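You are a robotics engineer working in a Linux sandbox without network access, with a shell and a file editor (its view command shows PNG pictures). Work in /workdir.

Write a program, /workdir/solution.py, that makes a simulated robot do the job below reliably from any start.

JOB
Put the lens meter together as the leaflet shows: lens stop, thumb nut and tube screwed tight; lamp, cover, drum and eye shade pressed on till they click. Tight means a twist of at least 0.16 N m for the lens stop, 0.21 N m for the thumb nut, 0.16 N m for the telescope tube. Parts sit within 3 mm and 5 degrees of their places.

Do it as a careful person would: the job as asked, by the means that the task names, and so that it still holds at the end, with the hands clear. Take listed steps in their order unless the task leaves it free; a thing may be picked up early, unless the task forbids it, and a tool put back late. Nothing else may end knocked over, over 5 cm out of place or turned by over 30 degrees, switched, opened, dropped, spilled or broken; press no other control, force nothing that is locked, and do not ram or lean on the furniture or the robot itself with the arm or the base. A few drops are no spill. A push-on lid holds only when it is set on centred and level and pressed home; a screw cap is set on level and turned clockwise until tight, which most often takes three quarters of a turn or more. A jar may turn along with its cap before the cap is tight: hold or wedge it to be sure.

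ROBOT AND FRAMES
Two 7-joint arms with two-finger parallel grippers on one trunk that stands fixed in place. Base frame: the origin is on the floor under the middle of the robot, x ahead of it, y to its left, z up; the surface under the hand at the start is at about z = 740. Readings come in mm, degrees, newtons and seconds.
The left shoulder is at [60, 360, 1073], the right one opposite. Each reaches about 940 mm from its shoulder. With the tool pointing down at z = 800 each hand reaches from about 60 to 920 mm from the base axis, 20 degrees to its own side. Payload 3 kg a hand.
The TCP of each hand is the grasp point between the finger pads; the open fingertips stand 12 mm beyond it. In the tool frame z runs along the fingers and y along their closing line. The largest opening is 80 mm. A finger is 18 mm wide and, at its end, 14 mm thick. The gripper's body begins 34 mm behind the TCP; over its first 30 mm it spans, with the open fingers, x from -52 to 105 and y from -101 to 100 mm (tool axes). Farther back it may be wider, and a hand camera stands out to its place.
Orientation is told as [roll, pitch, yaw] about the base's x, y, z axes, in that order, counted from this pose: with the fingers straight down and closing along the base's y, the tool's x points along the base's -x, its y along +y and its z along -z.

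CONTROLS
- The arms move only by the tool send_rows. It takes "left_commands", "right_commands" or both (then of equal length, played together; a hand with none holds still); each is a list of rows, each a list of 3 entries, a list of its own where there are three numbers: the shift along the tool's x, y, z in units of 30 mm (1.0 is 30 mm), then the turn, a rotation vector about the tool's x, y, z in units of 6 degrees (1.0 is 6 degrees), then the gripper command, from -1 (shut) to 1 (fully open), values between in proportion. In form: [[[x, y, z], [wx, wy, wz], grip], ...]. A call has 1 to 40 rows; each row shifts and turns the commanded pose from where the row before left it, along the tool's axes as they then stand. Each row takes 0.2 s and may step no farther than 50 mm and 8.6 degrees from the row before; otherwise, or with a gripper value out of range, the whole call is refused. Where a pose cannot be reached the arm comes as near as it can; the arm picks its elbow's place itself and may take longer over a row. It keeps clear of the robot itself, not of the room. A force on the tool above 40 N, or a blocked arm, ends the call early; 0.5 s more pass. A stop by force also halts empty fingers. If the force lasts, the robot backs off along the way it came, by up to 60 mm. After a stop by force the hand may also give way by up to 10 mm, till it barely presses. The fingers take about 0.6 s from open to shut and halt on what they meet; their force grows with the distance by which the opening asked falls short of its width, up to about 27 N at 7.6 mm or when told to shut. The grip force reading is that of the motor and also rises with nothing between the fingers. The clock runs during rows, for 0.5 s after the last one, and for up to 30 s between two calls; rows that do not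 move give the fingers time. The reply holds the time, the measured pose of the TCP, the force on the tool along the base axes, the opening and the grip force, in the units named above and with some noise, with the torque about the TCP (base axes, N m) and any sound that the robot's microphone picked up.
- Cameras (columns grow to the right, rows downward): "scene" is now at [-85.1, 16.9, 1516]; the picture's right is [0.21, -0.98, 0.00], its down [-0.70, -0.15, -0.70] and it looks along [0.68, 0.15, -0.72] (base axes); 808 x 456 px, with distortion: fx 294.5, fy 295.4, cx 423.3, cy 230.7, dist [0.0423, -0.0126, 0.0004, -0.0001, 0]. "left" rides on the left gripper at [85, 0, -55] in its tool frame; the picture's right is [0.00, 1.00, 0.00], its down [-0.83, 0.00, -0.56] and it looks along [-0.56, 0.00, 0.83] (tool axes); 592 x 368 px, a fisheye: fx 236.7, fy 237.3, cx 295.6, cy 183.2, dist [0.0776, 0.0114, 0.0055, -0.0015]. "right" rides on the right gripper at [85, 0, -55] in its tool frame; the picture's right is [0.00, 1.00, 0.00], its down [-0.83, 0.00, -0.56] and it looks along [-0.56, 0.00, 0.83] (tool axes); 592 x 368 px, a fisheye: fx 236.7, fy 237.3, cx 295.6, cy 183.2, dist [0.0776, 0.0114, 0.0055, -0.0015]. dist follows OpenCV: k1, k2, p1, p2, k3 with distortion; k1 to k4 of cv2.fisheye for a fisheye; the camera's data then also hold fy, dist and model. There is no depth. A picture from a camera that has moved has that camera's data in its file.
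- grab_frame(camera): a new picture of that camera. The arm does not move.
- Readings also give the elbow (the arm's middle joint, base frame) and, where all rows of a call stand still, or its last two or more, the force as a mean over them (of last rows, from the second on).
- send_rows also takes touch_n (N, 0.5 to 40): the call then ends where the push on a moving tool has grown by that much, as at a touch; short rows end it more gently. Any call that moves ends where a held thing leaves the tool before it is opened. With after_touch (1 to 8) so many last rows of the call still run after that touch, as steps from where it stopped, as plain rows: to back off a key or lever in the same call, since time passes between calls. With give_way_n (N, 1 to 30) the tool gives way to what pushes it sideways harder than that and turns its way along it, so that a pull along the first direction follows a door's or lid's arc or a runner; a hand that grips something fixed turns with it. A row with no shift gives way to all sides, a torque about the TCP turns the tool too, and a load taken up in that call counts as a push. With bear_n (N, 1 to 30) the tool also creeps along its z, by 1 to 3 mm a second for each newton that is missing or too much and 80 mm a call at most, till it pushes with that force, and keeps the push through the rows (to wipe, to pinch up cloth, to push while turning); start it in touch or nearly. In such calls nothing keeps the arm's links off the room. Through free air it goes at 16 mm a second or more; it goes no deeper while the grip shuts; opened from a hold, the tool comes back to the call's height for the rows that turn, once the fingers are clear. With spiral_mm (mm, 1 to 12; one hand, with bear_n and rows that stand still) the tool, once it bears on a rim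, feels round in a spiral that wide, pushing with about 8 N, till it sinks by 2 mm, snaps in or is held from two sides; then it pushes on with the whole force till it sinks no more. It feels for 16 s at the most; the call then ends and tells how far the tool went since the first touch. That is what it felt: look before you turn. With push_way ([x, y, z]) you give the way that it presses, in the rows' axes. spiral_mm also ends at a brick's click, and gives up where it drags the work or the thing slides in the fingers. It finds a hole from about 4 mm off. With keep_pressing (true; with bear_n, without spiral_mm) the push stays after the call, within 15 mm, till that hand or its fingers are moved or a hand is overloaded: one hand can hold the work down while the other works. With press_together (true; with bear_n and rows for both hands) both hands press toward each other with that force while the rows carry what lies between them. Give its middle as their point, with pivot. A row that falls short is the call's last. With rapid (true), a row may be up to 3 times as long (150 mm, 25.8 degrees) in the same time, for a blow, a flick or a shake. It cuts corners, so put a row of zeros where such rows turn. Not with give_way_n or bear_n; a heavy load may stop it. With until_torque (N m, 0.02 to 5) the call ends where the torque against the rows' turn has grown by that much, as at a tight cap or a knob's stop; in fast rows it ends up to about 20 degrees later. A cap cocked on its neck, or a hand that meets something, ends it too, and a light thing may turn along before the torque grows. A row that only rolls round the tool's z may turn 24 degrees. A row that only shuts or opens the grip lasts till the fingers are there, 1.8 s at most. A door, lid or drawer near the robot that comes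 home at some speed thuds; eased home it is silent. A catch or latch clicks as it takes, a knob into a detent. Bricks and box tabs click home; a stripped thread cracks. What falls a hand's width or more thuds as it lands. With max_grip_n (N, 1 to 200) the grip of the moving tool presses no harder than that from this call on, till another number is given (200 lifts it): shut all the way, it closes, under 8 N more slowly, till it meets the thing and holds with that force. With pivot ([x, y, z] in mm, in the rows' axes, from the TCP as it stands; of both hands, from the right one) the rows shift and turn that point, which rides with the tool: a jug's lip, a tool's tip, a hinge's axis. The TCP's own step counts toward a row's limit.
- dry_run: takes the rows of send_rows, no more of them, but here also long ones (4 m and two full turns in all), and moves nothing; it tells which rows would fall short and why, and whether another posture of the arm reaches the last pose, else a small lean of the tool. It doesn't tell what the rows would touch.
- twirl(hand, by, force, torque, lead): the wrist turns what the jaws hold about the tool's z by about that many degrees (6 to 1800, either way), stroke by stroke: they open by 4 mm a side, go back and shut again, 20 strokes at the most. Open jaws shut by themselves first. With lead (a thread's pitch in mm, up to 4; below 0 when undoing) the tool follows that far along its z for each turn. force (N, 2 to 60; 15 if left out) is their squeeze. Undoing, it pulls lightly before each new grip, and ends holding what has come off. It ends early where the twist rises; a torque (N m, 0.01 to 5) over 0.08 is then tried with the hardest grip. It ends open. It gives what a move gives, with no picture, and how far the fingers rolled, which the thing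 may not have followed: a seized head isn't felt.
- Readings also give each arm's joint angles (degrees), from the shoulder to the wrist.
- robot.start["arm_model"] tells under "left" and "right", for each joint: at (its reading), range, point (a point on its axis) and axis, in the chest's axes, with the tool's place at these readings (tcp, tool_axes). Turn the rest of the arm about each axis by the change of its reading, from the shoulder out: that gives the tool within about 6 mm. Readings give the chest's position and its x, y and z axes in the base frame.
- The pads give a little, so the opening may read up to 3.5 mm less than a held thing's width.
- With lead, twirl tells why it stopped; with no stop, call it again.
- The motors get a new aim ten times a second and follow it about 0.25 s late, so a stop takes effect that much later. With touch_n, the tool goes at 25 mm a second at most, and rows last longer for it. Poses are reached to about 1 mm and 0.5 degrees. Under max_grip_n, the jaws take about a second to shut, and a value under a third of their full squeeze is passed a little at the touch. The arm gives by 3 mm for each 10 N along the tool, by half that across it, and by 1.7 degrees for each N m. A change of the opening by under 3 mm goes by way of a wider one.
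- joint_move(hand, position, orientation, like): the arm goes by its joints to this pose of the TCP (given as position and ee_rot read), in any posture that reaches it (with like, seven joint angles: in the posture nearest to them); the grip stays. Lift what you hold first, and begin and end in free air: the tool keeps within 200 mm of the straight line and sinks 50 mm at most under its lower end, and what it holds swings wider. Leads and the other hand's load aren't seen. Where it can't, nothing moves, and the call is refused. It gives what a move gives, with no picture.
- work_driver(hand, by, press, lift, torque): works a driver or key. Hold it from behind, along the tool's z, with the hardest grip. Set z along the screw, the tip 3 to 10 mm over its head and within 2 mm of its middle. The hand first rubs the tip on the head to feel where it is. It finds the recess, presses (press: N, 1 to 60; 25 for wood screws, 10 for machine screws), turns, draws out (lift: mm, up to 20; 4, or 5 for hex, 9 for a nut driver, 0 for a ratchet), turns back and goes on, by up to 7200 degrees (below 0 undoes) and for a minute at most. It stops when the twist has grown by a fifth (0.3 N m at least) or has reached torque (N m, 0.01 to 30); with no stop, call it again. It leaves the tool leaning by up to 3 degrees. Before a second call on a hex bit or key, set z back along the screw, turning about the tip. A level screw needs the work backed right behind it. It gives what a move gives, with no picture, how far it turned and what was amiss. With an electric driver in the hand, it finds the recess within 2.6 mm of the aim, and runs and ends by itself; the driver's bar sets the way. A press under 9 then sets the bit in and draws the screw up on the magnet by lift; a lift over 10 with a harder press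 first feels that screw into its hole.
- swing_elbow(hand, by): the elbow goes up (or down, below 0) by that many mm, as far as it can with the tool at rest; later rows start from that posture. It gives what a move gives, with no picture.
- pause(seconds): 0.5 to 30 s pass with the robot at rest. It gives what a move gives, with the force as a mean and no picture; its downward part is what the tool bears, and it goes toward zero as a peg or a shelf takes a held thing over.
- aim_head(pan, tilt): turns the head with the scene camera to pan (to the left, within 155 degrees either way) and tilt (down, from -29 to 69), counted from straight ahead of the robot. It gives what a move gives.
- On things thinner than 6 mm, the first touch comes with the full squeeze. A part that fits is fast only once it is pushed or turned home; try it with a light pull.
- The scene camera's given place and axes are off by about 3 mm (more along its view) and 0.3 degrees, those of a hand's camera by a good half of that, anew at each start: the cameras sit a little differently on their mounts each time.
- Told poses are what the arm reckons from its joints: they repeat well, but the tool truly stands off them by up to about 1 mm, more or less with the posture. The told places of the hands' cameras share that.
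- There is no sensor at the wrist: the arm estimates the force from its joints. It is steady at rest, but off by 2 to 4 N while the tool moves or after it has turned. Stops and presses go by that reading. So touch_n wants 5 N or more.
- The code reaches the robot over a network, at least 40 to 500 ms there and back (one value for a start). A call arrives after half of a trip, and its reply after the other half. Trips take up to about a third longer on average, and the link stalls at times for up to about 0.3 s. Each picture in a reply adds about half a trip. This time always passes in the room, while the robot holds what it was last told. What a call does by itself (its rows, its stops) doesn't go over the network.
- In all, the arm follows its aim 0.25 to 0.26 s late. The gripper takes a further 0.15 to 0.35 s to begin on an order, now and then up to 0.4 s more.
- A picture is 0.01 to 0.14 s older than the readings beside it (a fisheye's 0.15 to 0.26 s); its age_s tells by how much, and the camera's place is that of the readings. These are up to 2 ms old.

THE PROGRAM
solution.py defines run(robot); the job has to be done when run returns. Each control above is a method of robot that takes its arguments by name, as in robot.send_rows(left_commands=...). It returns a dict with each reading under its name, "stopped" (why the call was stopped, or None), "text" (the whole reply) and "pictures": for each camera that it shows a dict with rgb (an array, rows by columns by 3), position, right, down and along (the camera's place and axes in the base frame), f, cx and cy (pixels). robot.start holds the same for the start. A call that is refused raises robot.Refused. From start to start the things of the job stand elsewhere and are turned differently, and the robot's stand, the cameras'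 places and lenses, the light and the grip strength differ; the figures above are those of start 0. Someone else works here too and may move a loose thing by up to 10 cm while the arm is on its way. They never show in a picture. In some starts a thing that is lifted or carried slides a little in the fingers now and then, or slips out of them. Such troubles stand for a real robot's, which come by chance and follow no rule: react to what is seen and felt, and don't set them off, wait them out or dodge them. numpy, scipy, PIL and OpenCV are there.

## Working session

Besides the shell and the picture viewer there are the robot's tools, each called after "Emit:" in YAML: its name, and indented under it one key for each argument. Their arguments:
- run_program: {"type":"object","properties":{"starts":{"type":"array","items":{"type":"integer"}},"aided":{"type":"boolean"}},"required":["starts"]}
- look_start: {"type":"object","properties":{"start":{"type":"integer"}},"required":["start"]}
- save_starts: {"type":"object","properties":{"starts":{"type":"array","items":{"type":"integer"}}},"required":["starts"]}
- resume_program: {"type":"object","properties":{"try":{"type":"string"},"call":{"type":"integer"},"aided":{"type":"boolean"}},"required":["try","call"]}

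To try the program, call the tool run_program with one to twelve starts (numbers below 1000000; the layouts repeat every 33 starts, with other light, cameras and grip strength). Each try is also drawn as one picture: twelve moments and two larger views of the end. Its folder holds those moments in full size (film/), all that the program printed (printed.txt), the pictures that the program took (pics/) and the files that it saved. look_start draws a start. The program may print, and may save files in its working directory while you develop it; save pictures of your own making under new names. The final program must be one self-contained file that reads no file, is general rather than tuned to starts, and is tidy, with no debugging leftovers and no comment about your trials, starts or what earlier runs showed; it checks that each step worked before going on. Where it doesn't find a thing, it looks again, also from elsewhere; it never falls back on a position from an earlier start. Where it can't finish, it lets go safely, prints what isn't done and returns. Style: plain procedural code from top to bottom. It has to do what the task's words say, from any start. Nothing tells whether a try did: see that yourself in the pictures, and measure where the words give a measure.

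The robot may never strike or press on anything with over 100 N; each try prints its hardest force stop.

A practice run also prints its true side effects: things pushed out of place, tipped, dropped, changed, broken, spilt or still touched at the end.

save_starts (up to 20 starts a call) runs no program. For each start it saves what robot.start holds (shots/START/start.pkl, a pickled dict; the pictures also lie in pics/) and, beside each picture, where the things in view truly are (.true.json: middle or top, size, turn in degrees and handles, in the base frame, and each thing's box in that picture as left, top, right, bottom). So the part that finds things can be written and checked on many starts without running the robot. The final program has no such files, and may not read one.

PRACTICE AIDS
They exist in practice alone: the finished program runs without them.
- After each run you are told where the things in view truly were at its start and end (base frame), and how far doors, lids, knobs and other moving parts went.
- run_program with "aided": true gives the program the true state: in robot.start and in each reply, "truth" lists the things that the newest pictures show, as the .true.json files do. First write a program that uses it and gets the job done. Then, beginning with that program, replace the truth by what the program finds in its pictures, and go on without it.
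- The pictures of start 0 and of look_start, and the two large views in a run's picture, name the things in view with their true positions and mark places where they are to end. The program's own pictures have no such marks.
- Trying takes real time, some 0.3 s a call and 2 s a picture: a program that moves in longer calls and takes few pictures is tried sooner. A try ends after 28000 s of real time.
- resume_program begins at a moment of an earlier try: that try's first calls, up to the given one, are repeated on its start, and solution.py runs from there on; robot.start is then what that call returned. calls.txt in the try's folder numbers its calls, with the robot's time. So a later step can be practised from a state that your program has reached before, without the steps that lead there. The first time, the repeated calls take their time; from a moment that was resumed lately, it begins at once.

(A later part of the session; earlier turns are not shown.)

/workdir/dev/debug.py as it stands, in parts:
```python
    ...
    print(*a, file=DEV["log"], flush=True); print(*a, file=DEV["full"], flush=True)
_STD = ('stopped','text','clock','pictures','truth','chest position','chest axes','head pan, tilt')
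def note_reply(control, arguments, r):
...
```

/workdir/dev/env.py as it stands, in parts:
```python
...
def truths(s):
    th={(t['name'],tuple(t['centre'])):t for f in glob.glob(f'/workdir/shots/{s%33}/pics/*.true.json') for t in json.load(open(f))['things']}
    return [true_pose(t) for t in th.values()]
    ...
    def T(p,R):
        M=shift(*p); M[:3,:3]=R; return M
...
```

```bash
cd /workdir && pkill -f mon.txt; ps aux | head -20; cat runs/013_start2/log.txt | cut -c1-220
```

```text
USER       PID %CPU %MEM    VSZ   RSS TTY      STAT START   TIME COMMAND
root         1  0.3  0.3  65068 13124 ?        S<Ll 00:15   0:18 /process_api --firecracker-init --addr 0.0.0.0:2024 --max-ws-buffer-size 32768 --block-local-connections --log-vsock-port 5002 --control-vsock-port 5001 --listen-vsock-port 2024 --tcp-readiness-only --auth-required
root         2  0.0  0.0      0     0 ?        S    00:15   0:00 [kthreadd]
root         3  0.0  0.0      0     0 ?        S    00:15   0:00 [pool_workqueue_release]
root         4  0.0  0.0      0     0 ?        I<   00:15   0:00 [kworker/R-rcu_gp]
root         5  0.0  0.0      0     0 ?        I<   00:15   0:00 [kworker/R-sync_wq]
root         6  0.0  0.0      0     0 ?        I<   00:15   0:00 [kworker/R-kvfree_rcu_reclaim]
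root         7  0.0  0.0      0     0 ?        I<   00:15   0:00 [kworker/R-slub_flushwq]
root         8  0.0  0.0      0     0 ?        I<   00:15   0:00 [kworker/R-netns]
root        10  0.0  0.0      0     0 ?        I<   00:15   0:00 [kworker/0:0H-kblockd]
root        13  0.0  0.0      0     0 ?        I<   00:15   0:00 [kworker/R-mm_percpu_wq]
root        14  0.0  0.0      0     0 ?        S    00:15   0:00 [ksoftirqd/0]
root        15  0.0  0.0      0     0 ?        I    00:15   0:00 [rcu_preempt]
root        16  0.0  0.0      0     0 ?        S    00:15   0:00 [rcu_exp_par_gp_kthread_worker/0]
root        17  0.0  0.0      0     0 ?        S    00:15   0:00 [rcu_exp_gp_kthread_worker]
root        18  0.0  0.0      0     0 ?        S    00:15   0:00 [migration/0]
root        19  0.0  0.0      0     0 ?        I<   00:15   0:00 [kworker/R-vmap_drain]
root        20  0.0  0.0      0     0 ?        I<   00:15   0:00 [kworker/R-vmap_drain_helpers]
root        21  0.0  0.0      0     0 ?        S    00:15   0:00 [cpuhp/0]
root        22  0.0  0.0      0     0 ?        S    00:15   0:00 [cpuhp/1]
found drum 0.89 [537.71 119.61]
found cover 0.79 [758.86 303.49]
found stop 0.78 [600.86 341.5 ]
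found bridge 0.78 [ 720.97 -134.79]
found shade 0.78 [ 555.53 -200.93]
found table 0.77 [623.34 201.31]
found pad 0.75 [833.79 329.97]
found wheel 0.74 [785.58 215.74]
found arm 0.73 [ 467.85 -310.24]
found pin 0.71 [480.89 -79.06]
found pin 0.71 [476.92 123.04]
found pin 0.69 [684.97 260.97]
found battery 0.66 [498.28 421.84]
found battery 0.65 [510.18  54.29]
found nut 0.61 [ 579.01 -255.66]
found lamp 0.6 [649.56 328.74]
found eyepiece 0.58 [543.5 -55. ]
found tube 0.57 [538.48   3.63]
missing []
lamp #19 t=26.6 left pitch 8 yaw -20->6 costs [0.5  0.01 0.21] 
  above 0.62 0.9 [ 0.34  0.38 -0.  ]
  near 0.91 [ 0.13  0.06 -0.01] z 739.99
  width 14.6 off [0.31 0.13 0.33] [ 0.37  0.1  -0.2 ]
  in hand 0.58 [-0.22  0.09 -0.26] [-0.  0.  0.]
  base 0.82 [-0.34  0.94 -0.89] [-0.02  0.06  0.19]
    #33 touch; line {'heard': 'snap'}
  down [ 0.27 -0.18  0.87]
  seated 0.42 [ 0. -7. 51.]
battery #37 t=69.8 left pitch -0 yaw -20->-24 costs [0. 0. 0.] 
  above 0.68 0.75 [ 0.66 -0.5  -0.  ]
  near 0.75 [-0.34 -0.11  0.01] z 740.0
  width 13.2 off [-0.    0.34 -0.3 ] [-0.   0.2 -0.2]
  in hand 0.72 [0.03 0.17 0.03] [-0.  0.  0.]
  base 0.83 [ 0.49 -0.21 -0.24] [ 0.06 -0.05 -0.06]
    #49 touch; line 
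  down [-0.1   0.19 -1.  ]
  seated 0.49 [-54.   -69.     8.19]
battery #53 t=94.6 left pitch -0 yaw -50->-54 costs [0.   0.   1.95] 
  above 0.69 0.91 [ 0.66  0.16 -0.  ]
  near 0.81 [-0.04  0.09  0.  ] z 740.0
  width 13.0 off [-0.16  0.16  0.  ] [ 0.1 -0.1  0.1]
  in hand 0.69 [-0.23  0.2  -0.25] [-0.  0. -0.]
  base 0.81 [-0.19 -0.25  0.12] [ 0.06 -0.09  0.02]
    #65 touch; line 
  down [ 0.48 -0.16 -0.84]
  seated 0.81 [-32.   -69.     8.45]
wheel #69 t=117.1 left pitch 16 yaw -50->-14 costs [1.21 0.26 2.16] 
  above 0.78 0.72 [ 1.58  1.73 -0.  ]
  near 0.55 [ 0.32  0.18 -0.02] z 739.94
  width 53.3 off [ 0.1   0.15 -0.29] [0.06 0.   0.19]
  in hand 0.56 [ 0.32 -0.09  0.42] [-0.  0.  0.]
  base 0.79 [-0.23  0.11  0.24] [ 0.03 -0.06 -0.08]
  down [0.26 0.01 7.91]
  seated 0.56 [-0.   -7.   40.57]
cover #85 t=140.8 left pitch -0 yaw -49->6 costs [0.   0.05 0.15] 
  above 0.86 0.9 [ 1.   1.2 -0. ]
  near 0.67 [-0.08 -0.12  0.02] z 739.98
  width 52.6 off [-0.15 -0.35 -0.08] [ 0.   -0.    0.04]
  in hand 0.72 [ 0.21 -0.22  0.31] [0.  0.1 0. ]
  base 0.79 [ 0.3   0.22 -0.13] [ 0.1  -0.07 -0.01]
    #97 touch; line 
  down [ 0.34 -0.38  3.77]
    #98 it sank and bears again, or is held from two sides; the commanded pose is now the measured one {'the left tool went since the first touch': [-1.1, 0.2, -3.3], 'heard': 'snap'}
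  spiral [-0.56 -0.28  0.67]
  seated 0.94 [-43. -69.  40.]
drum #102 t=165.1 left pitch 16 yaw -30->-54 costs [1.21 0.2  1.23] 
  above 0.87 0.92 [-0.39  0.32 -0.  ]
  near 0.74 [ 0.09  0.12 -0.01] z 739.99
  width 32.6 off [-0.41  0.27 -0.3 ] [0.16 0.1  0.19]
  in hand 0.67 [0.05 0.07 0.07] [-0.  0.  0.]
  base 0.7 [ 0.67 -0.22 -0.29] [ 0.05 -0.06  0.34]
    #114 touch; line {'heard': 'snap'}
  down [-0.17  1.1   1.3 ]
  seated 0.73 [-54.   -11.    40.22]
stop #118 t=186.4 left pitch 8 yaw 10->6 costs [0.5  0.01 0.77] 
  above 0.8 0.9 [-0.05  0.25 -0.  ]
  near 0.82 [-0.12  0.05  0.05] z 739.97
  width 32.4 off [ 0.2  -0.56  0.16] [ 0.07  0.1  -0.2 ]
  in hand 0.43 [0.13 0.15 0.18] [-0. -0.  0.]
  base 0.8 [-1.1  -0.12  0.31] [ 0.03  0.06 -0.22]
    #130 touch; line 
  down [-0.32 -0.24  6.16]
  strokes -45 45
   stroke 0 0.06 88.5 32.6 [-5.5  0.2  5.3] [(159.0, 798.0)]
   stroke 1 0.03 88.4 31.2 [-0.2 -1.4  5.4] [(69.0, 798.0)]
   stroke 2 0.0 87.1 32.6 [ 3.6 -2.9  2.5] [(-21.0, 797.0)]
   stroke 3 -0.05 83.5 31.2 [-1.5 -1.   3.5] [(-111.0, 797.0)]
   stroke 4 -0.08 82.2 32.6 [-0.3 -2.   3.1] [(159.0, 796.0)]
   stroke 5 -0.11 78.3 31.2 [-0.5 -2.   3.5] [(69.0, 796.0)]
   stroke 6 0.01 73.8 32.9 [ 0.8 -0.4  3.1] [(-21.0, 795.0)]
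   stroke 7 -0.07 71.3 31.2 [ 3.1 -0.5  0.1] [(-111.0, 795.0)]
   stroke 8 0.08 70.7 32.9 [-1.9  0.5  4.4] [(159.0, 794.0)]
   stroke 9 -0.06 69.1 31.2 [-1.9 -0.6  0.6] [(69.0, 794.0)]
    #173 the force on the tool passed its limit at 40 N (the readings are from after the stop); the commanded pose is now the measured one {'stops so far': '1, the hardest at 40 N'}
    #174  {'stops so far': '1, the hardest at 40 N'}
   stroke 10 0.02 68.8 32.9 [ 0.7 -0.4  1.2] [(-15.0, 793.0)]
    #175  {'stops so far': '1, the hardest at 40 N'}
    #176  {'stops so far': '1, the hardest at 40 N'}
    #177 the force on the tool passed its limit at 40 N (the readings are from after the stop); the commanded pose is now the measured one {'stops so far': '2, the hardest at 40 N'}
    #178  {'stops so far': '2, the hardest at 40 N'}
   stroke 11 -0.07 68.9 31.9 [ 0.6 -0.2 -0.7] [(-99.0, 793.0)]
    #179  {'stops so far': '2, the hardest at 40 N'}
    #180  {'stops so far': '2, the hardest at 40 N'}
    #181 the force on the tool passed its limit at 40 N (the readings are from after the stop); the commanded pose is now the measured one {'stops so far': '3, the hardest at 40 N'}
    #182  {'stops so far': '3, the hardest at 40 N'}
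   stroke 12 0.01 68.6 32.9 [0.6 0.3 0.5] [(-156.0, 793.0)]
    #183  {'stops so far': '3, the hardest at 40 N'}
    #184  {'stops so far': '3, the hardest at 40 N'}
    #185 the force on the tool passed its limit at 40 N (the readings are from after the stop); the commanded pose is now the measured one {'stops so far': '4, the hardest at 40 N'}
    #186  {'stops so far': '4, the hardest at 40 N'}
   stroke 13 -0.04 67.4 32.9 [ 1.3 -1.7  0.7] [(-157.0, 793.0)]
    #187  {'stops so far': '4, the hardest at 40 N'}
    #188  {'stops so far': '4, the hardest at 40 N'}
    #189 the force on the tool passed its limit at 40 N (the readings are from after the stop); the commanded pose is now the measured one {'stops so far': '5, the hardest at 40 N'}
    #190  {'stops so far': '5, the hardest at 40 N'}
   stroke 14 -0.04 66.6 32.6 [ 0.6 -0.5 -0.8] [(-157.0, 793.0)]
    #191 the force on the tool passed its limit at 40 N (the readings are from after the stop); the commanded pose is now the measured one {'stops so far': '6, the hardest at 40 N'}
SETBACK the left hand did not get where it was sent
    #193  {'stops so far': '6, the hardest at 40 N'}
    #194  {'heard': 'pop', 'stops so far': '6, the hardest at 40 N'}
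table #195 t=363.2 left pitch 8 yaw -154->-84 costs [0.5  0.61 3.37] 
    #197  {'stops so far': '6, the hardest at 40 N'}
    #198  {'stops so far': '6, the hardest at 40 N'}
  above 0.81 0.93 [ 2.19  1.13 -0.  ]
    #200  {'stops so far': '6, the hardest at 40 N'}
  near 0.91 [ 0.32  0.22 -0.01] z 739.96
    #202  {'stops so far': '6, the hardest at 40 N'}
    #203  {'stops so far': '6, the hardest at 40 N'}
  width 13.7 off [-0.46 -0.18  0.77] [ 0.09 -0.1  -0.07]
    #205  {'stops so far': '6, the hardest at 40 N'}
  in hand 0.93 [0.03 0.02 0.07] [0.   0.24 0.  ]
  base 0.66 [2.33 3.45 0.27] [-0.01  0.08  0.15]
    #207  {'stops so far': '6, the hardest at 40 N'}
    #208 touch; line {'stops so far': '6, the hardest at 40 N'}
  down [ 0.46  0.47 -0.  ]
    #210  {'stops so far': '6, the hardest at 40 N'}
    #211  {'stops so far': '6, the hardest at 40 N'}
  seated 0.89 [ 0.   30.   88.23]
pad #212 t=394.4 left pitch 8 yaw -29->6 costs [1.17 0.   0.21] 
    #214  {'stops so far': '6, the hardest at 40 N'}
  above 0.85 0.84 [ 1.    0.66 -0.  ]
    #216  {'stops so far': '6, the hardest at 40 N'}
  near 0.63 [0.11 0.33 0.01] z 739.98
    #218  {'stops so far': '6, the hardest at 40 N'}
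    #219  {'stops so far': '6, the hardest at 40 N'}
  width 17.0 off [-0.16 -0.05  0.31] [-0.09  0.1   0.1 ]
    #221  {'stops so far': '6, the hardest at 40 N'}
  in hand 0.52 [-0.02  0.06 -0.02] [-0.  -0.1 -0. ]
  base 0.64 [-0.34 -0.09  0.39] [-0.11  0.08 -0.72]
    #223  {'stops so far': '6, the hardest at 40 N'}
    #224 touch; line {'stops so far': '6, the hardest at 40 N'}
  down [ 0.4  -0.71  0.53]
    #226  {'stops so far': '6, the hardest at 40 N'}
    #227  {'stops so far': '6, the hardest at 40 N'}
  seated 0.55 [ 58.   -42.    40.13]
arm #228 t=417.9 left pitch -16 yaw 179->-0 costs [1.21 0.41 4.37] VIA [677.62 359.76]
    #230  {'stops so far': '6, the hardest at 40 N'}
    #231  {'stops so far': '6, the hardest at 40 N'}
  above 0.76 0.96 [ 1.77  0.01 -0.  ]
    #233  {'stops so far': '6, the hardest at 40 N'}
  near 0.91 [-0.03 -0.09  0.03] z 739.96
    #235  {'stops so far': '6, the hardest at 40 N'}
    #236  {'stops so far': '6, the hardest at 40 N'}
  width 19.4 off [0.26 0.54 0.2 ] [ 0.14  0.   -0.12]
    #238  {'stops so far': '6, the hardest at 40 N'}
    #239  {'stops so far': '6, the hardest at 40 N'}
  in hand 0.82 [-0.23  0.16 -0.17] [-0.   -0.48  0.  ]
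    #241  {'stops so far': '6, the hardest at 40 N'}
    #242  {'stops so far': '6, the hardest at 40 N'}
    #243  {'stops so far': '6, the hardest at 40 N'}
arm #243 t=450.9 left pitch 8 yaw -0->6 costs [0.5  0.   0.76] 
    #245  {'stops so far': '6, the hardest at 40 N'}
  above 0.8 0.96 [-0.43  2.65 -0.  ]
    #247  {'stops so far': '6, the hardest at 40 N'}
  near 0.9 [-0.19  0.16  0.09] z 739.94
    #249  {'stops so far': '6, the hardest at 40 N'}
    #250  {'stops so far': '6, the hardest at 40 N'}
  width 19.4 off [-0.8   0.15 -0.06] [-0.03  0.2  -0.2 ]
    #252  {'stops so far': '6, the hardest at 40 N'}
  in hand 0.84 [0.23 0.1  0.32] [0.   0.08 0.  ]
  base 0.72 [-0.33  0.32 -1.04] [-0.13  0.07  0.26]
    #254  {'stops so far': '6, the hardest at 40 N'}
    #255 touch; line {'stops so far': '6, the hardest at 40 N'}
  down [ 0.16 -0.44  0.65]
    #257  {'stops so far': '6, the hardest at 40 N'}
    #258  {'stops so far': '6, the hardest at 40 N'}
  seated 0.41 [58.    5.   71.91]
pin #259 t=473.8 left pitch -0 yaw 10->6 costs [0.   0.   0.15] 
    #261  {'stops so far': '6, the hardest at 40 N'}
  above 0.73 0.7 [ 0.57 -0.27 -0.  ]
    #263  {'stops so far': '6, the hardest at 40 N'}
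  near 0.69 [ 0.14 -0.08  0.  ] z 740.0
    #265  {'stops so far': '6, the hardest at 40 N'}
    #266  {'stops so far': '6, the hardest at 40 N'}
  width 9.1 off [ 0.26  0.01 -0.3 ] [ 0.1 -0.   0.2]
    #268  {'stops so far': '6, the hardest at 40 N'}
  in hand 0.56 [-0.02  0.09 -0.02] [-0.  0.  0.]
  base 0.8 [ 0.54 -0.03  0.03] [0.04 0.12 0.07]
    #270  {'stops so far': '6, the hardest at 40 N'}
    #271 touch; line {'stops so far': '6, the hardest at 40 N'}
  down [ 0.65 -0.74  0.26]
    #273  {'stops so far': '6, the hardest at 40 N'}
    #274  {'stops so far': '6, the hardest at 40 N'}
  seated 0.65 [ 58.   -23.    70.63]
pin #275 t=495.0 left pitch -0 yaw 10->6 costs [0.   0.   0.15] 
    #277  {'stops so far': '6, the hardest at 40 N'}
  above 0.74 0.71 [ 0.31  0.26 -0.  ]
    #279  {'stops so far': '6, the hardest at 40 N'}
  near 0.68 [-0.72  0.2   0.  ] z 740.0
    #281  {'stops so far': '6, the hardest at 40 N'}
    #282  {'stops so far': '6, the hardest at 40 N'}
  width 9.1 off [-0.23  0.09 -0.5 ] [0.  0.2 0.2]
    #284  {'stops so far': '6, the hardest at 40 N'}
  in hand 0.51 [ 0.11 -0.06  0.15] [0. 0. 0.]
  base 0.76 [-0.03  0.05  0.08] [0.02 0.15 0.04]
    #286  {'stops so far': '6, the hardest at 40 N'}
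    #287  {'stops so far': '6, the hardest at 40 N'}
  down [ 0.57 -0.63 -1.5 ]
    #289  {'stops so far': '6, the hardest at 40 N'}
    #290  {'stops so far': '6, the hardest at 40 N'}
  seated 0.73 [ 58.   -42.    70.65]
pin #291 t=516.7 left pitch -0 yaw 10->6 costs [0.   0.   0.15] 
    #293  {'stops so far': '6, the hardest at 40 N'}
  above 0.75 0.76 [ 0.6   0.28 -0.  ]
    #295  {'stops so far': '6, the hardest at 40 N'}
  near 0.69 [0.12 0.32 0.  ] z 740.0
    #297  {'stops so far': '6, the hardest at 40 N'}
    #298  {'stops so far': '6, the hardest at 40 N'}
  width 9.1 off [-0.3  -0.01 -0.3 ] [ 0.  -0.   0.1]
    #300  {'stops so far': '6, the hardest at 40 N'}
  in hand 0.72 [-0.35 -0.01 -0.47] [ 0. -0.  0.]
  base 0.78 [-0.12 -0.04 -0.  ] [-0.06  0.08 -0.11]
    #302  {'stops so far': '6, the hardest at 40 N'}
    #303  {'stops so far': '6, the hardest at 40 N'}
  down [ 0.44 -0.17 -1.98]
    #305  {'stops so far': '6, the hardest at 40 N'}
    #306  {'stops so far': '6, the hardest at 40 N'}
  seated 0.72 [ 58.   -61.    69.99]
bridge #307 t=539.0 right pitch 8 yaw 10->6 costs [2.84 0.2  0.37] 
    #309  {'stops so far': '6, the hardest at 40 N'}
    #311  {'stops so far': '6, the hardest at 40 N'}
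  above 0.88 0.8 [ 1.28 -0.08 -0.  ]
    #313  {'stops so far': '6, the hardest at 40 N'}
  near 0.7 [-0.08 -0.1   0.07] z 739.94
    #315  {'stops so far': '6, the hardest at 40 N'}
    #316  {'stops so far': '6, the hardest at 40 N'}
  width 71.8 off [-0.22 -0.17 -0.15] [ 0.12 -0.    0.15]
    #318  {'stops so far': '6, the hardest at 40 N'}
  in hand 0.67 [ 0.14 -0.05  0.15] [-0.   -0.18  0.  ]
  base 0.79 [-0.51  0.18  0.55] [0.   0.04 0.35]
    #320  {'stops so far': '6, the hardest at 40 N'}
    #321 touch; line {'stops so far': '6, the hardest at 40 N'}
  down [-0.06 -0.3  14.99]
    #322 it sank and bears again, or is held from two sides; the commanded pose is now the measured one {'the right tool went since the first touch': [0.9, 0.2, -0.1], 'stops so far': '6, the hardest at 40 N'}
  spiral [1.04 0.5  1.39]
    #324  {'stops so far': '6, the hardest at 40 N'}
    #325  {'stops so far': '6, the hardest at 40 N'}
  seated 0.48 [ -0.    71.   126.22]
nut #326 t=574.9 left pitch 8 yaw -40->-34 costs [0.5  0.32 0.06] 
    #328  {'stops so far': '6, the hardest at 40 N'}
    #330  {'stops so far': '6, the hardest at 40 N'}
  above 0.66 0.76 [-0.31  0.27 -0.  ]
    #332  {'stops so far': '6, the hardest at 40 N'}
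  near 0.51 [ 0.78  0.37 -0.08] z 739.97
    #334  {'stops so far': '6, the hardest at 40 N'}
    #335  {'stops so far': '6, the hardest at 40 N'}
  width 28.1 off [ 0.16 -0.39  0.17] [ 0.2  0.  -0. ]
    #337  {'stops so far': '6, the hardest at 40 N'}
  in hand 0.5 [0.09 0.08 0.13] [ 0.  0. -0.]
  base 0.63 [-0.18 -0.31 -0.45] [-0.05 -0.04 -0.21]
    #339  {'stops so far': '6, the hardest at 40 N'}
    #340 touch; line {'stops so far': '6, the hardest at 40 N'}
  down [-0.42  0.44  9.29]
  strokes -85 85
    #342  {'stops so far': '6, the hardest at 40 N'}
    #343  {'stops so far': '6, the hardest at 40 N'}
    #344  {'stops so far': '6, the hardest at 40 N'}
   stroke 0 0.01 175.7 28.3 [ 2.6 -1.1  1.9] []
    #345  {'stops so far': '6, the hardest at 40 N'}
    #346  {'stops so far': '6, the hardest at 40 N'}
    #347  {'stops so far': '6, the hardest at 40 N'}
    #348  {'stops so far': '6, the hardest at 40 N'}
   stroke 1 0.08 174.3 29.3 [-1.3 -0.1  5.9] []
    #349  {'stops so far': '6, the hardest at 40 N'}
    #350  {'stops so far': '6, the hardest at 40 N'}
    #351  {'stops so far': '6, the hardest at 40 N'}
    #352  {'stops so far': '6, the hardest at 40 N'}
   stroke 2 0.12 172.8 29.5 [-1.6  0.7  5.2] []
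    #353  {'stops so far': '6, the hardest at 40 N'}
    #354  {'stops so far': '6, the hardest at 40 N'}
    #355  {'stops so far': '6, the hardest at 40 N'}
    #356  {'stops so far': '6, the hardest at 40 N'}
   stroke 3 0.04 170.0 28.3 [-2.  -0.3  2.6] []
    #357  {'stops so far': '6, the hardest at 40 N'}
    #358  {'stops so far': '6, the hardest at 40 N'}
    #359  {'stops so far': '6, the hardest at 40 N'}
    #360  {'stops so far': '6, the hardest at 40 N'}
   stroke 4 0.02 169.1 29.3 [-1.6  2.3  5.5] []
    #361  {'stops so far': '6, the hardest at 40 N'}
    #362  {'stops so far': '6, the hardest at 40 N'}
    #363  {'stops so far': '6, the hardest at 40 N'}
    #364  {'stops so far': '6, the hardest at 40 N'}
   stroke 5 0.08 167.8 29.8 [-1.5  1.3  5.1] []
    #365  {'stops so far': '6, the hardest at 40 N'}
    #366  {'stops so far': '6, the hardest at 40 N'}
    #367  {'stops so far': '6, the hardest at 40 N'}
    #368  {'stops so far': '6, the hardest at 40 N'}
   stroke 6 0.01 165.4 28.3 [-0.9  0.9  5.5] []
    #369  {'stops so far': '6, the hardest at 40 N'}
    #370  {'stops so far': '6, the hardest at 40 N'}
    #371  {'stops so far': '6, the hardest at 40 N'}
    #372  {'stops so far': '6, the hardest at 40 N'}
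   stroke 7 0.07 164.7 28.8 [-3.1  0.7 10. ] []
    #373  {'stops so far': '6, the hardest at 40 N'}
    #374  {'stops so far': '6, the hardest at 40 N'}
    #375  {'stops so far': '6, the hardest at 40 N'}
    #376  {'stops so far': '6, the hardest at 40 N'}
   stroke 8 0.01 165.0 29.8 [-4.3  1.2 13.6] []
    #377  {'stops so far': '6, the hardest at 40 N'}
    #378  {'stops so far': '6, the hardest at 40 N'}
    #379  {'stops so far': '6, the hardest at 40 N'}
    #380  {'stops so far': '6, the hardest at 40 N'}
   stroke 9 0.07 164.8 28.3 [-5.9  2.2 14.9] []
    #381  {'stops so far': '6, the hardest at 40 N'}
    #382  {'stops so far': '6, the hardest at 40 N'}
    #383  {'stops so far': '6, the hardest at 40 N'}
    #384  {'stops so far': '6, the hardest at 40 N'}
   stroke 10 0.12 165.0 28.3 [-7.1  0.4 15.1] []
    #385  {'stops so far': '6, the hardest at 40 N'}
    #386  {'stops so far': '6, the hardest at 40 N'}
    #387  {'stops so far': '6, the hardest at 40 N'}
    #388  {'stops so far': '6, the hardest at 40 N'}
   stroke 11 0.1 164.7 28.6 [ 0.3  1.9 14.5] []
    #389  {'stops so far': '6, the hardest at 40 N'}
    #390  {'stops so far': '6, the hardest at 40 N'}
    #391  {'stops so far': '6, the hardest at 40 N'}
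    #392  {'stops so far': '6, the hardest at 40 N'}
   stroke 12 0.13 164.8 28.6 [-3.6  2.6 16.7] []
    #393  {'stops so far': '6, the hardest at 40 N'}
    #394  {'stops so far': '6, the hardest at 40 N'}
    #395  {'stops so far': '6, the hardest at 40 N'}
    #396  {'stops so far': '6, the hardest at 40 N'}
   stroke 13 0.1 164.9 29.5 [-5.2 -1.5 15. ] []
    #397  {'stops so far': '6, the hardest at 40 N'}
    #398  {'stops so far': '6, the hardest at 40 N'}
    #399 the force on the tool passed its limit at 40 N (the readings are from after the stop); the commanded pose is now the measured one {'stops so far': '7, the hardest at 40 N'}
    #400  {'stops so far': '7, the hardest at 40 N'}
   stroke 14 0.1 164.7 29.5 [0.6 0.2 0.6] []
Traceback (most recent call last):
  File "solution.py", line 1413, in run
    try: _run(_Count(robot))
         ~~~~^^^^^^^^^^^^^^^
  File "solution.py", line 1362, in run
    steps()
    ~~~~~^^
  File "solution.py", line 1344, in steps
    put(kind, seat, entry, route, held)
    ~~~^^^^^^^^^^^^^^^^^^^^^^^^^^^^^^^^
  File "solution.py", line 1311, in put
    screw(hand, kind, route["width"], carry(NOW["base"], seat))
    ~~~~~^^^^^^^^^^^^^^^^^^^^^^^^^^^^^^^^^^^^^^^^^^^^^^^^^^^^^^
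  File "solution.py", line 1262, in screw
    follow(hand, [spun(level, axis, yaw) for yaw in np.linspace(low, high, int((high - low) / 7.5) + 2)[1:]])
    ~~~~~~^^^^^^^^^^^^^^^^^^^^^^^^^^^^^^^^^^^^^^^^^^^^^^^^^^^^^^^^^^^^^^^^^^^^^^^^^^^^^^^^^^^^^^^^^^^^^^^^^^^
  File "solution.py", line 909, in follow
    stopped = play(hand, poses + poses[-1:])
  File "solution.py", line 900, in play
    stopped = call("send_rows", **{f"{hand}_commands": rows_through(hand, some)}, **options)["stopped"]
              ~~~~^^^^^^^^^^^^^^^^^^^^^^^^^^^^^^^^^^^^^^^^^^^^^^^^^^^^^^^^^^^^^^^^^^^^^^^^^^
  File "solution.py", line 850, in call
    reply = getattr(NOW["robot"], control)(**arguments)
  File "solution.py", line 1408, in f
    return v(**kw)
Refused: row 1 steps farther than a row can; nothing moved

END real 1322 cpu 32 clock 809.9 calls 401 pics 83
```

```bash
cd /workdir && cat dev/env.py dev/v.py dev/t8.py; df -h . | tail -1
```

```text
import glob, pickle, json, sys, os, time
for _f in sorted(glob.glob('/workdir/src/[a-z]_*.py')): exec(compile(open(_f).read(), _f, 'exec'))
np.set_printoptions(precision=2, suppress=True, linewidth=170)
def grid(ims, n):
    h=max(i.shape[0] for i in ims); w=max(i.shape[1] for i in ims)
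    ims=[cv2.copyMakeBorder(np.ascontiguousarray(i),0,h-i.shape[0],0,w-i.shape[1],cv2.BORDER_CONSTANT) for i in ims]
    while len(ims)%n: ims.append(np.zeros_like(ims[0]))
    return np.vstack([np.hstack(ims[i:i+n]) for i in range(0,len(ims),n)])
def lab(im,t):
    im=np.ascontiguousarray(im); cv2.putText(im,str(t),(3,14),0,0.45,(0,0,0),3); cv2.putText(im,str(t),(3,14),0,0.45,(0,255,255),1); return im
def rd(r,h):
    T=shift(*r[h+'_position']); T[:3,:3]=Rotation.from_euler('xyz',r[h+'_ee_rot'],degrees=True).as_matrix(); return T@DOWN
KIND={'meter base':'base','battery':'battery','axis wheel':'wheel','marker pad':'pad','lens table':'table','marker arm':'arm','marker pin':'pin','telescope bridge':'bridge','eyepiece':'eyepiece','battery cover':'cover','target lamp':'lamp','lens stop':'stop','power drum':'drum','thumb nut':'nut'}
def true_pose(t):
    k=KIND[t['name']]
    return k, shift(t['centre'][0],t['centre'][1],t['foot_top_z'][0])@turn(z=t['yaw'])@shift(0,{'arm':33,'bridge':38.5}.get(k,0))
def truths(s):
    th={(t['name'],tuple(t['centre'])):t for f in glob.glob(f'/workdir/shots/{s%33}/pics/*.true.json') for t in json.load(open(f))['things']}
    return [true_pose(t) for t in th.values()]
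def init(s):
    import types
    d=pickle.load(open(f'/workdir/shots/{s}/start.pkl','rb')); NOW.clear()
    return d,wake(types.SimpleNamespace(start=d))
def load8(s):
    def T(p,R):
        M=shift(*p); M[:3,:3]=R; return M
    return [dict(make_view(h,p,T(*q) if q else NOW['chest'],w),tag=t) for t,h,p,q,_,w in pickle.load(open(f'/workdir/runs/008_start{s}/pics.pkl','rb'))]
def draw(view,items,size=None,pad=8,screens=None,z=2):
    uvs=[outline(view,s,T,[own_hand(view)] if screens is None else screens)[1] for s,T in items]
    uv=np.vstack(uvs+[np.zeros((0,2))]); lo=np.zeros(2,int); hi=np.array(view['rgb'].shape[1::-1])
    if size and len(uv):
        lo=np.maximum(uv.min(0)-pad,0).astype(int); hi=(uv.max(0)+pad).astype(int)
    if size: z=size/max(hi-lo)
    im=cv2.resize(np.uint8(view['rgb'])[lo[1]:hi[1],lo[0]:hi[0],::-1],None,fx=z,fy=z,interpolation=cv2.INTER_CUBIC)
    for u in (uv-lo+0.5)*z-0.5: cv2.circle(im,tuple((u*16).astype(int)),9,(255,0,255),-1,cv2.LINE_AA,4)
    return np.ascontiguousarray(im[::-1,::-1])
S8=(0,1,2,4,6,9,11,31)
def note(*a,**k): pass
note_reply=note_view=note_miss=show=note
def world(s):
    "room from start pictures + truth"
    d,vs=init(s); m=find_mat(vs); NOW['mat']=m; NOW['leaflet']=m@shift(170,-170)@turn(y=-61)
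    NOW['reading']=d; NOW['chest']=shift(*d['chest position']); NOW['arms']={h:dict(d['arm_model'][h],tool=inverse(NOW['chest'])@tool(h)) for h in HANDS}
    tr=truths(s); NOW['base']=[T for k,T in tr if k=='base'][0]; NOW['loose']=[dict(kind=k,pose=T) for k,T in tr if k!='base']; NOW['fitted']=[]; NOW['hand']='left'
class Views(dict):
    def __getitem__(self,n):
        v=dict.__getitem__(self,n); return dict(v,rgb=np.float32(cv2.imdecode(v['rgb'],1)))
def load(run):
    d=glob.glob(f'/workdir/runs/{run}')[0]; V=Views(); f=open(d+'/views.bin','rb')
    try:
        while 1: v=pickle.load(f); V[v['n']]=v
    except EOFError: pass
    _,S,N=pickle.load(open(d+'/views.pkl','rb')); NOW.clear(); NOW.update(N,creases={}); return V,S
def state(run,n):
    d=glob.glob(f'/workdir/runs/{run}')[0]; k=max(m for m in [int(f.split('_')[-1][:-4]) for f in glob.glob(d+'/ck_*')] if m<=n)
    NOW.update(pickle.load(open(f'{d}/ck_{k}.pkl','rb'))[0])
"""v.py RUN pattern [size cols] -> tmp/a.png of recorded overlays;  pattern '#12,13' = raw views"""
import sys,glob,pickle,re,cv2,numpy as np
from env import grid,lab,load
V,S=load(sys.argv[1])
size=int(sys.argv[3]) if len(sys.argv)>3 else 240; cols=int(sys.argv[4]) if len(sys.argv)>4 else 6
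ims=[]
if sys.argv[2][0]=='#':
    for n in map(int,sys.argv[2][1:].split(',')):
        n=min(V,key=lambda k:abs(k-n)); ims.append(lab(cv2.resize(np.uint8(V[n]['rgb'])[::-1,::-1,::-1],None,fx=size/592,fy=size/592,interpolation=cv2.INTER_CUBIC),n))
for n,tag,uv,last,items in S:
    if not re.search(sys.argv[2],f'{n} {tag}'): continue
    rgb=np.uint8(V[n]['rgb'])
    c,r=((last.min(0)+last.max(0))/2,np.ptp(last,axis=0).max()/2+25) if len(last) else (np.array([296,184]),184)
    z=size/2/r; M=np.array([[-z,0,size/2+z*c[0]],[0,-z,size/2+z*c[1]]])
    im=cv2.warpAffine(rgb[...,::-1],M,(size,size),flags=cv2.INTER_CUBIC)
    for u in uv@M[:,:2].T+M[:,2]: cv2.circle(im,tuple((u*16).astype(int)),7,(255,0,255),-1,cv2.LINE_AA,4)
    ims.append(lab(im,f'{n} {tag}'))
cv2.imwrite('/workdir/tmp/a.png',grid(ims,min(cols,len(ims))))
from env import *
for s in map(int,sys.argv[1:]):
    world(s); t=time.time(); o=[]
    for kind,seat,entry in STEPS:
        c=[p for p in NOW['loose'] if p['kind']==kind] or [dict(kind=kind,pose=shift(*free_spots(kind,relief())[0]))]
        try:
            p=plan(c[0],seat)
            pitch=np.degrees(np.arcsin(-p['grip'][2,0])); y=wrapped(yaw_of(inverse(NOW['base'])@p['put'])-90)
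            if not p['seats'] or max(p['parts'][1:])>4 or abs(pitch)>20: o.append(f"{kind[:3]}:{p['hand'][0]}{pitch:.0f}"+('' if p['seats'] else 'VIA')+f"({p['parts'][1]:.0f},{p['parts'][2]:.0f})")
        except Setback: o.append(kind+':NONE')
        NOW['loose']=[q for q in NOW['loose'] if q is not c[0]]; NOW['fitted'].append((kind,seat))
    print(s,NOW['base'][:2,3].round(),round(yaw_of(NOW['base'])+90),' '.join(o),round(time.time()-t),'s',flush=True)
/dev/vda        252G  2.0G   80G   3% /
```

```bash
cd /workdir && sed -i "s/_STD = ('stopped',/_STD = ('stops so far','stopped',/" dev/debug.py && grep -v "^    #[0-9]*  {'stops so far': '[^']*'}$" runs/013_start28/log.txt | grep -v -E "^  (above|near|in hand|base|width)" | sed "s/(the readings are from after the stop); the commanded pose is now the measured one//; s/{'stops so far[^}]*}//" | cut -c1-170
```

```text
found wheel 0.86 [653.45 164.19]
found bridge 0.8 [ 663.98 -159.94]
found drum 0.78 [797.61 259.03]
found stop 0.78 [595.27 350.67]
found table 0.77 [712.   344.28]
found cover 0.77 [438.68  63.44]
found shade 0.76 [ 514.18 -159.88]
found pad 0.74 [715.81 282.24]
found pin 0.74 [538.86 196.09]
found pin 0.73 [606.68 246.53]
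found arm 0.7 [ 460.73 -319.26]
found battery 0.66 [505.02 369.74]
found pin 0.66 [650.11 227.45]
found nut 0.62 [ 688.25 -321.68]
found lamp 0.6 [464.37 372.78]
found tube 0.59 [562.24 140.04]
found eyepiece 0.57 [ 449.54 -177.96]
found battery 0.57 [470.3   13.98]
missing []
lamp #19 t=28.9 left pitch 8 yaw -60->-8 costs [0.5  1.11 0.21] 
    #33 touch; line {'heard': 'snap'}
  down [ 1.28 -0.13  0.56]
  seated 0.62 [ 0.   -7.   51.86]
battery #37 t=76.6 left pitch -0 yaw -30->-28 costs [0. 0. 0.] 
    #49 touch; line 
  down [ 0.47 -0.54 -1.28]
  seated 0.72 [-54.   -69.     8.01]
battery #53 t=104.0 left pitch -0 yaw -120->-118 costs [0.   0.   0.75] 
    #65 touch; line 
  down [ 0.32 -0.67 -0.44]
  seated 0.74 [-32.   -69.     8.78]
wheel #69 t=131.8 left pitch 16 yaw -100->-28 costs [1.21 0.34 1.15] 
  down [ 0.68 -0.18  8.1 ]
  seated 0.63 [ 0.   -7.   39.85]
cover #85 t=159.1 left pitch -0 yaw -79->-8 costs [0.   0.2  0.05] 
    #97 touch; line 
  down [ 0.62 -0.23  3.59]
    #98 it sank and bears again, or is held from two sides; the commanded pose is now the measured one {'the left tool went since the first touch': [-1.1, 0.5, -3.5], 'he
  spiral [-0.48  0.27 -0.11]
  seated 0.78 [-43.   -69.    38.95]
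drum #102 t=188.4 left pitch 16 yaw -70->-68 costs [1.21 0.08 1.26] 
    #111 the held thing left the tool; the commanded pose is now the measured one 
SETBACK the left hand did not get where it was sent
stop #115 t=207.3 left pitch 8 yaw -10->-8 costs [0.5  0.   0.77] 
    #127 touch; line 
  down [0.16 0.39 6.  ]
  strokes -45 45
   stroke 0 -0.1 86.9 31.8 [-0.2  1.5  3.7] [(132.0, 798.0)]
   stroke 1 -0.01 86.3 32.5 [-2.5  3.2  4.6] [(42.0, 798.0)]
   stroke 2 -0.01 83.2 31.8 [-1.4 -0.7  3.3] [(-49.0, 797.0)]
   stroke 3 -0.05 81.4 32.6 [-1.8  0.7  4.1] [(-139.0, 797.0)]
   stroke 4 0.04 79.8 31.8 [-1.3  1.9  5.2] [(130.0, 796.0)]
   stroke 5 -0.07 77.9 32.7 [-1.4  0.8  3.9] [(41.0, 796.0)]
   stroke 6 -0.03 75.5 31.6 [ 4.1 -0.4 -0.5] [(-51.0, 795.0)]
   stroke 7 -0.02 75.1 32.7 [-2.3  4.7  4.6] [(-140.0, 795.0)]
   stroke 8 0.03 74.2 31.5 [-0.2  1.7  4.3] [(129.0, 794.0)]
   stroke 9 -0.04 72.9 32.8 [-0.5  0.8  4.3] [(39.0, 794.0)]
   stroke 10 -0.03 71.0 31.4 [-1.8  1.6  4.4] [(-52.0, 793.0)]
   stroke 11 0.09 69.1 32.8 [-1.9  0.9  4.7] [(-142.0, 793.0)]
    #178 the force on the tool passed its limit at 40 N  
   stroke 12 -0.04 67.5 31.7 [-2.   0.5 -0.7] [(177.0, 793.0)]
    #182 the force on the tool passed its limit at 40 N  
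   stroke 13 0.02 65.8 31.5 [ 2.2  0.5 -0.7] [(177.0, 793.0)]
    #184 the force on the tool passed its limit at 40 N  
SETBACK the left hand did not get where it was sent
    #186 the force on the tool passed its limit at 40 N  
table #188 t=389.4 left pitch 16 yaw 167->-98 costs [1.21 4.7  2.44] 
    #201 touch; line 
  down [ 0.66  0.01 -0.09]
  seated 0.92 [ 0.   30.   87.32]
pad #205 t=429.4 left pitch 8 yaw -13->-9 costs [1.17 0.   0.21] 
    #217 touch; line 
  down [ 0.39 -0.64  0.47]
  seated 0.67 [ 58.   -42.    40.21]
arm #221 t=457.1 right pitch 8 yaw 152->-9 costs [0.5  0.24 0.77] 
    #236 touch; line 
  down [ 0.13  0.35 -0.03]
  seated 0.59 [58.    5.   71.77]
pin #240 t=498.2 right pitch -0 yaw -40->-19 costs [0.   0.   0.15] 
  down [ 0.58 -0.   -0.95]
  seated 0.67 [ 58.   -23.    72.13]
pin #256 t=523.1 left pitch -0 yaw 10->-9 costs [0.   0.   0.15] 
    #270 touch; line 
  down [ 0.4  -0.4   0.13]
  seated 0.62 [ 58.   -42.    72.37]
pin #274 t=555.1 left pitch -0 yaw -10->-9 costs [0.   0.   0.15] 
  down [ 0.61 -0.66 -2.08]
  seated 0.37 [ 58.   -61.    70.69]
bridge #290 t=580.7 right pitch -0 yaw 93->81 costs [0.  1.6 0. ] 
    #304 touch; line 
  down [ 0.17 -0.24  1.03]
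  seated 0.65 [  0.    71.   124.66]
nut #308 t=617.0 right pitch -0 yaw 30->31 costs [0.   0.25 0.05] 
    #320 touch; line 
  down [0.46 0.24 8.08]
  strokes -85 85
   stroke 0 -0.02 172.1 28.4 [-0.3 -3.9  4.3] []
   stroke 1 -0.04 171.1 29.4 [-6.5 -0.8  6. ] []
   stroke 2 -0.01 169.4 29.6 [-5.8 -1.3  5.8] []
   stroke 3 0.04 167.1 28.3 [-4.4 -2.2  2.2] []
   stroke 4 -0.05 165.6 29.1 [-4.3 -3.2  6.4] []
   stroke 5 0.0 163.5 29.8 [-1.1  0.4  3. ] []
    #346 the force on the tool passed its limit at 40 N  
   stroke 6 -0.08 163.1 28.4 [-2.1 -4.   6.6] []
   stroke 7 0.06 162.9 28.9 [-1.6 -3.3  9.3] []
   stroke 8 0.14 163.1 29.0 [-0.7 -2.6 11. ] []
   stroke 9 0.03 162.9 28.4 [-3.1 -2.  12.4] []
   stroke 10 0.11 163.1 28.4 [-1.  -1.3 14.6] []
   stroke 11 0.01 163.0 28.4 [-1.5 -1.6 14.5] []
   stroke 12 0.09 163.1 28.4 [-0.2 -1.1 16.6] []
   stroke 13 0.25 163.0 29.1 [ 1.7 -2.6 16.4] []
SETBACK the right hand did not get where it was sent
tube #381 t=849.1 right pitch -0 yaw 70->71 costs [0. 0. 0.] 
SETBACK the right hand did not get where it was sent
tube #387 t=862.2 right pitch -0 yaw 70->71 costs [0. 0. 0.] 
SETBACK the right hand did not get where it was sent
tube #389 t=865.8 right pitch -0 yaw 70->71 costs [0. 0. 0.] 
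  moved? [(np.float64(0.63), array([635.05, 135.01])), (0.0, array([891.12,  39.91]))]
SETBACK the tube is not where it was
tube #392 t=868.5 right pitch -0 yaw 60->61 costs [0. 0. 0.] 
    #404 touch; line 
  down [-0.2   0.83  4.64]
  strokes -85 85
   stroke 0 0.03 166.2 31.9 [-1.   0.   4.2] []
   stroke 1 0.07 165.0 32.8 [-5.  -2.8  6.3] []
   stroke 2 0.01 163.1 32.7 [-6.  -1.7  7.7] []
   stroke 3 -0.01 160.1 31.4 [-0.7 -0.2  4.7] []
   stroke 4 0.01 156.0 32.5 [-0.3 -0.9  1.7] []
   stroke 5 0.0 154.4 32.8 [-4.  -0.1  6.1] []
   stroke 6 0.26 148.9 32.8 [-0.9 -1.7  3.7] []
  seated 0.36 [ -0.    -7.   125.12]
eyepiece #434 t=985.3 right pitch -0 yaw 30->30 costs [0. 0. 0.] 
    #446 touch; line 
  down [0.23 0.64 0.53]
  seated 0.46 [ -0.    -7.   156.97]
shade #450 t=1011.6 right pitch -0 yaw 30->30 costs [0.   0.   0.15] 
    #462 touch; line {'heard': 'snap', 'stops so far': '5, the hardest at 40 N'}
  down [0.38 0.42 0.06]
  seated 0.16 [ -0.    -7.   183.41]
END real 1565 cpu 38 clock 1037.5 calls 466 pics 99
```

```bash
cd /workdir && for s in 15 25; do grep -E "found|missing|^[a-z]+ #" runs/013_start$s/log.txt | tr '\n' ';' | cut -c1-1200; echo; done; cd dev; python -c "
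from env import *
for s in (15,25):
    print([(k,T[:2,3].round()) for k,T in truths(s) if k in('battery','base')])
"
```

```text
found drum 0.87 [ 694.13 -283.1 ];found nut 0.82 [ 515.58 -314.12];found arm 0.79 [ 736.08 -381.59];found cover 0.78 [620.9   49.25];found wheel 0.78 [761.64  36.99];found stop 0.77 [576.75 165.57];found table 0.76 [808.81 151.13];found pad 0.76 [498.13 -53.34];found bridge 0.76 [ 607.56 -437.22];found shade 0.75 [ 750.88 -291.4 ];found pin 0.72 [631.51   4.24];found pin 0.69 [688.3  184.74];found pin 0.66 [584.48 235.22];found eyepiece 0.65 [ 491.41 -428.61];found battery 0.64 [700.33 121.97];found battery 0.64 [542.96 215.89];found lamp 0.6 [648.75 170.34];found tube 0.58 [571.01 -82.62];missing [];lamp #19 t=27.7 right pitch 8 yaw 10->-1 costs [0.5  0.01 0.21] ;battery #35 t=70.2 left pitch 8 yaw -60->-61 costs [0.5  0.01 0.06] ;

found wheel 0.9 [651.63 220.  ];found bridge 0.85 [ 650.1  -247.13];found drum 0.84 [759.82 160.57];found arm 0.83 [ 619.42 -135.44];found nut 0.82 [ 787.77 -141.36];found cover 0.79 [695.82 148.82];found pad 0.78 [845.   130.63];found shade 0.77 [ 758.13 -269.87];found stop 0.77 [758.47 241.24];found table 0.76 [833.78 254.96];found pin 0.74 [558.36  18.41];found battery 0.66 [535.51 -74.16];found eyepiece 0.66 [ 638.88 -416.33];found battery 0.62 [763.29 110.33];found pin 0.61 [544.04 -44.8 ];found pin 0.58 [830.57 -85.89];found tube 0.58 [644.44  19.95];found lamp 0.56 [703.99 327.01];missing [];lamp #19 t=26.2 left pitch 8 yaw -0->-0 costs [0.5  0.   0.21] ;battery #37 t=71.5 left pitch 8 yaw -70->-70 costs [0.5  0.01 0.07] ;

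[('base', array([ 640., -113.])), ('battery', array([701., 123.])), ('battery', array([544., 216.]))]
[('base', array([714., -10.])), ('battery', array([764., 112.])), ('battery', array([536., -75.]))]
```

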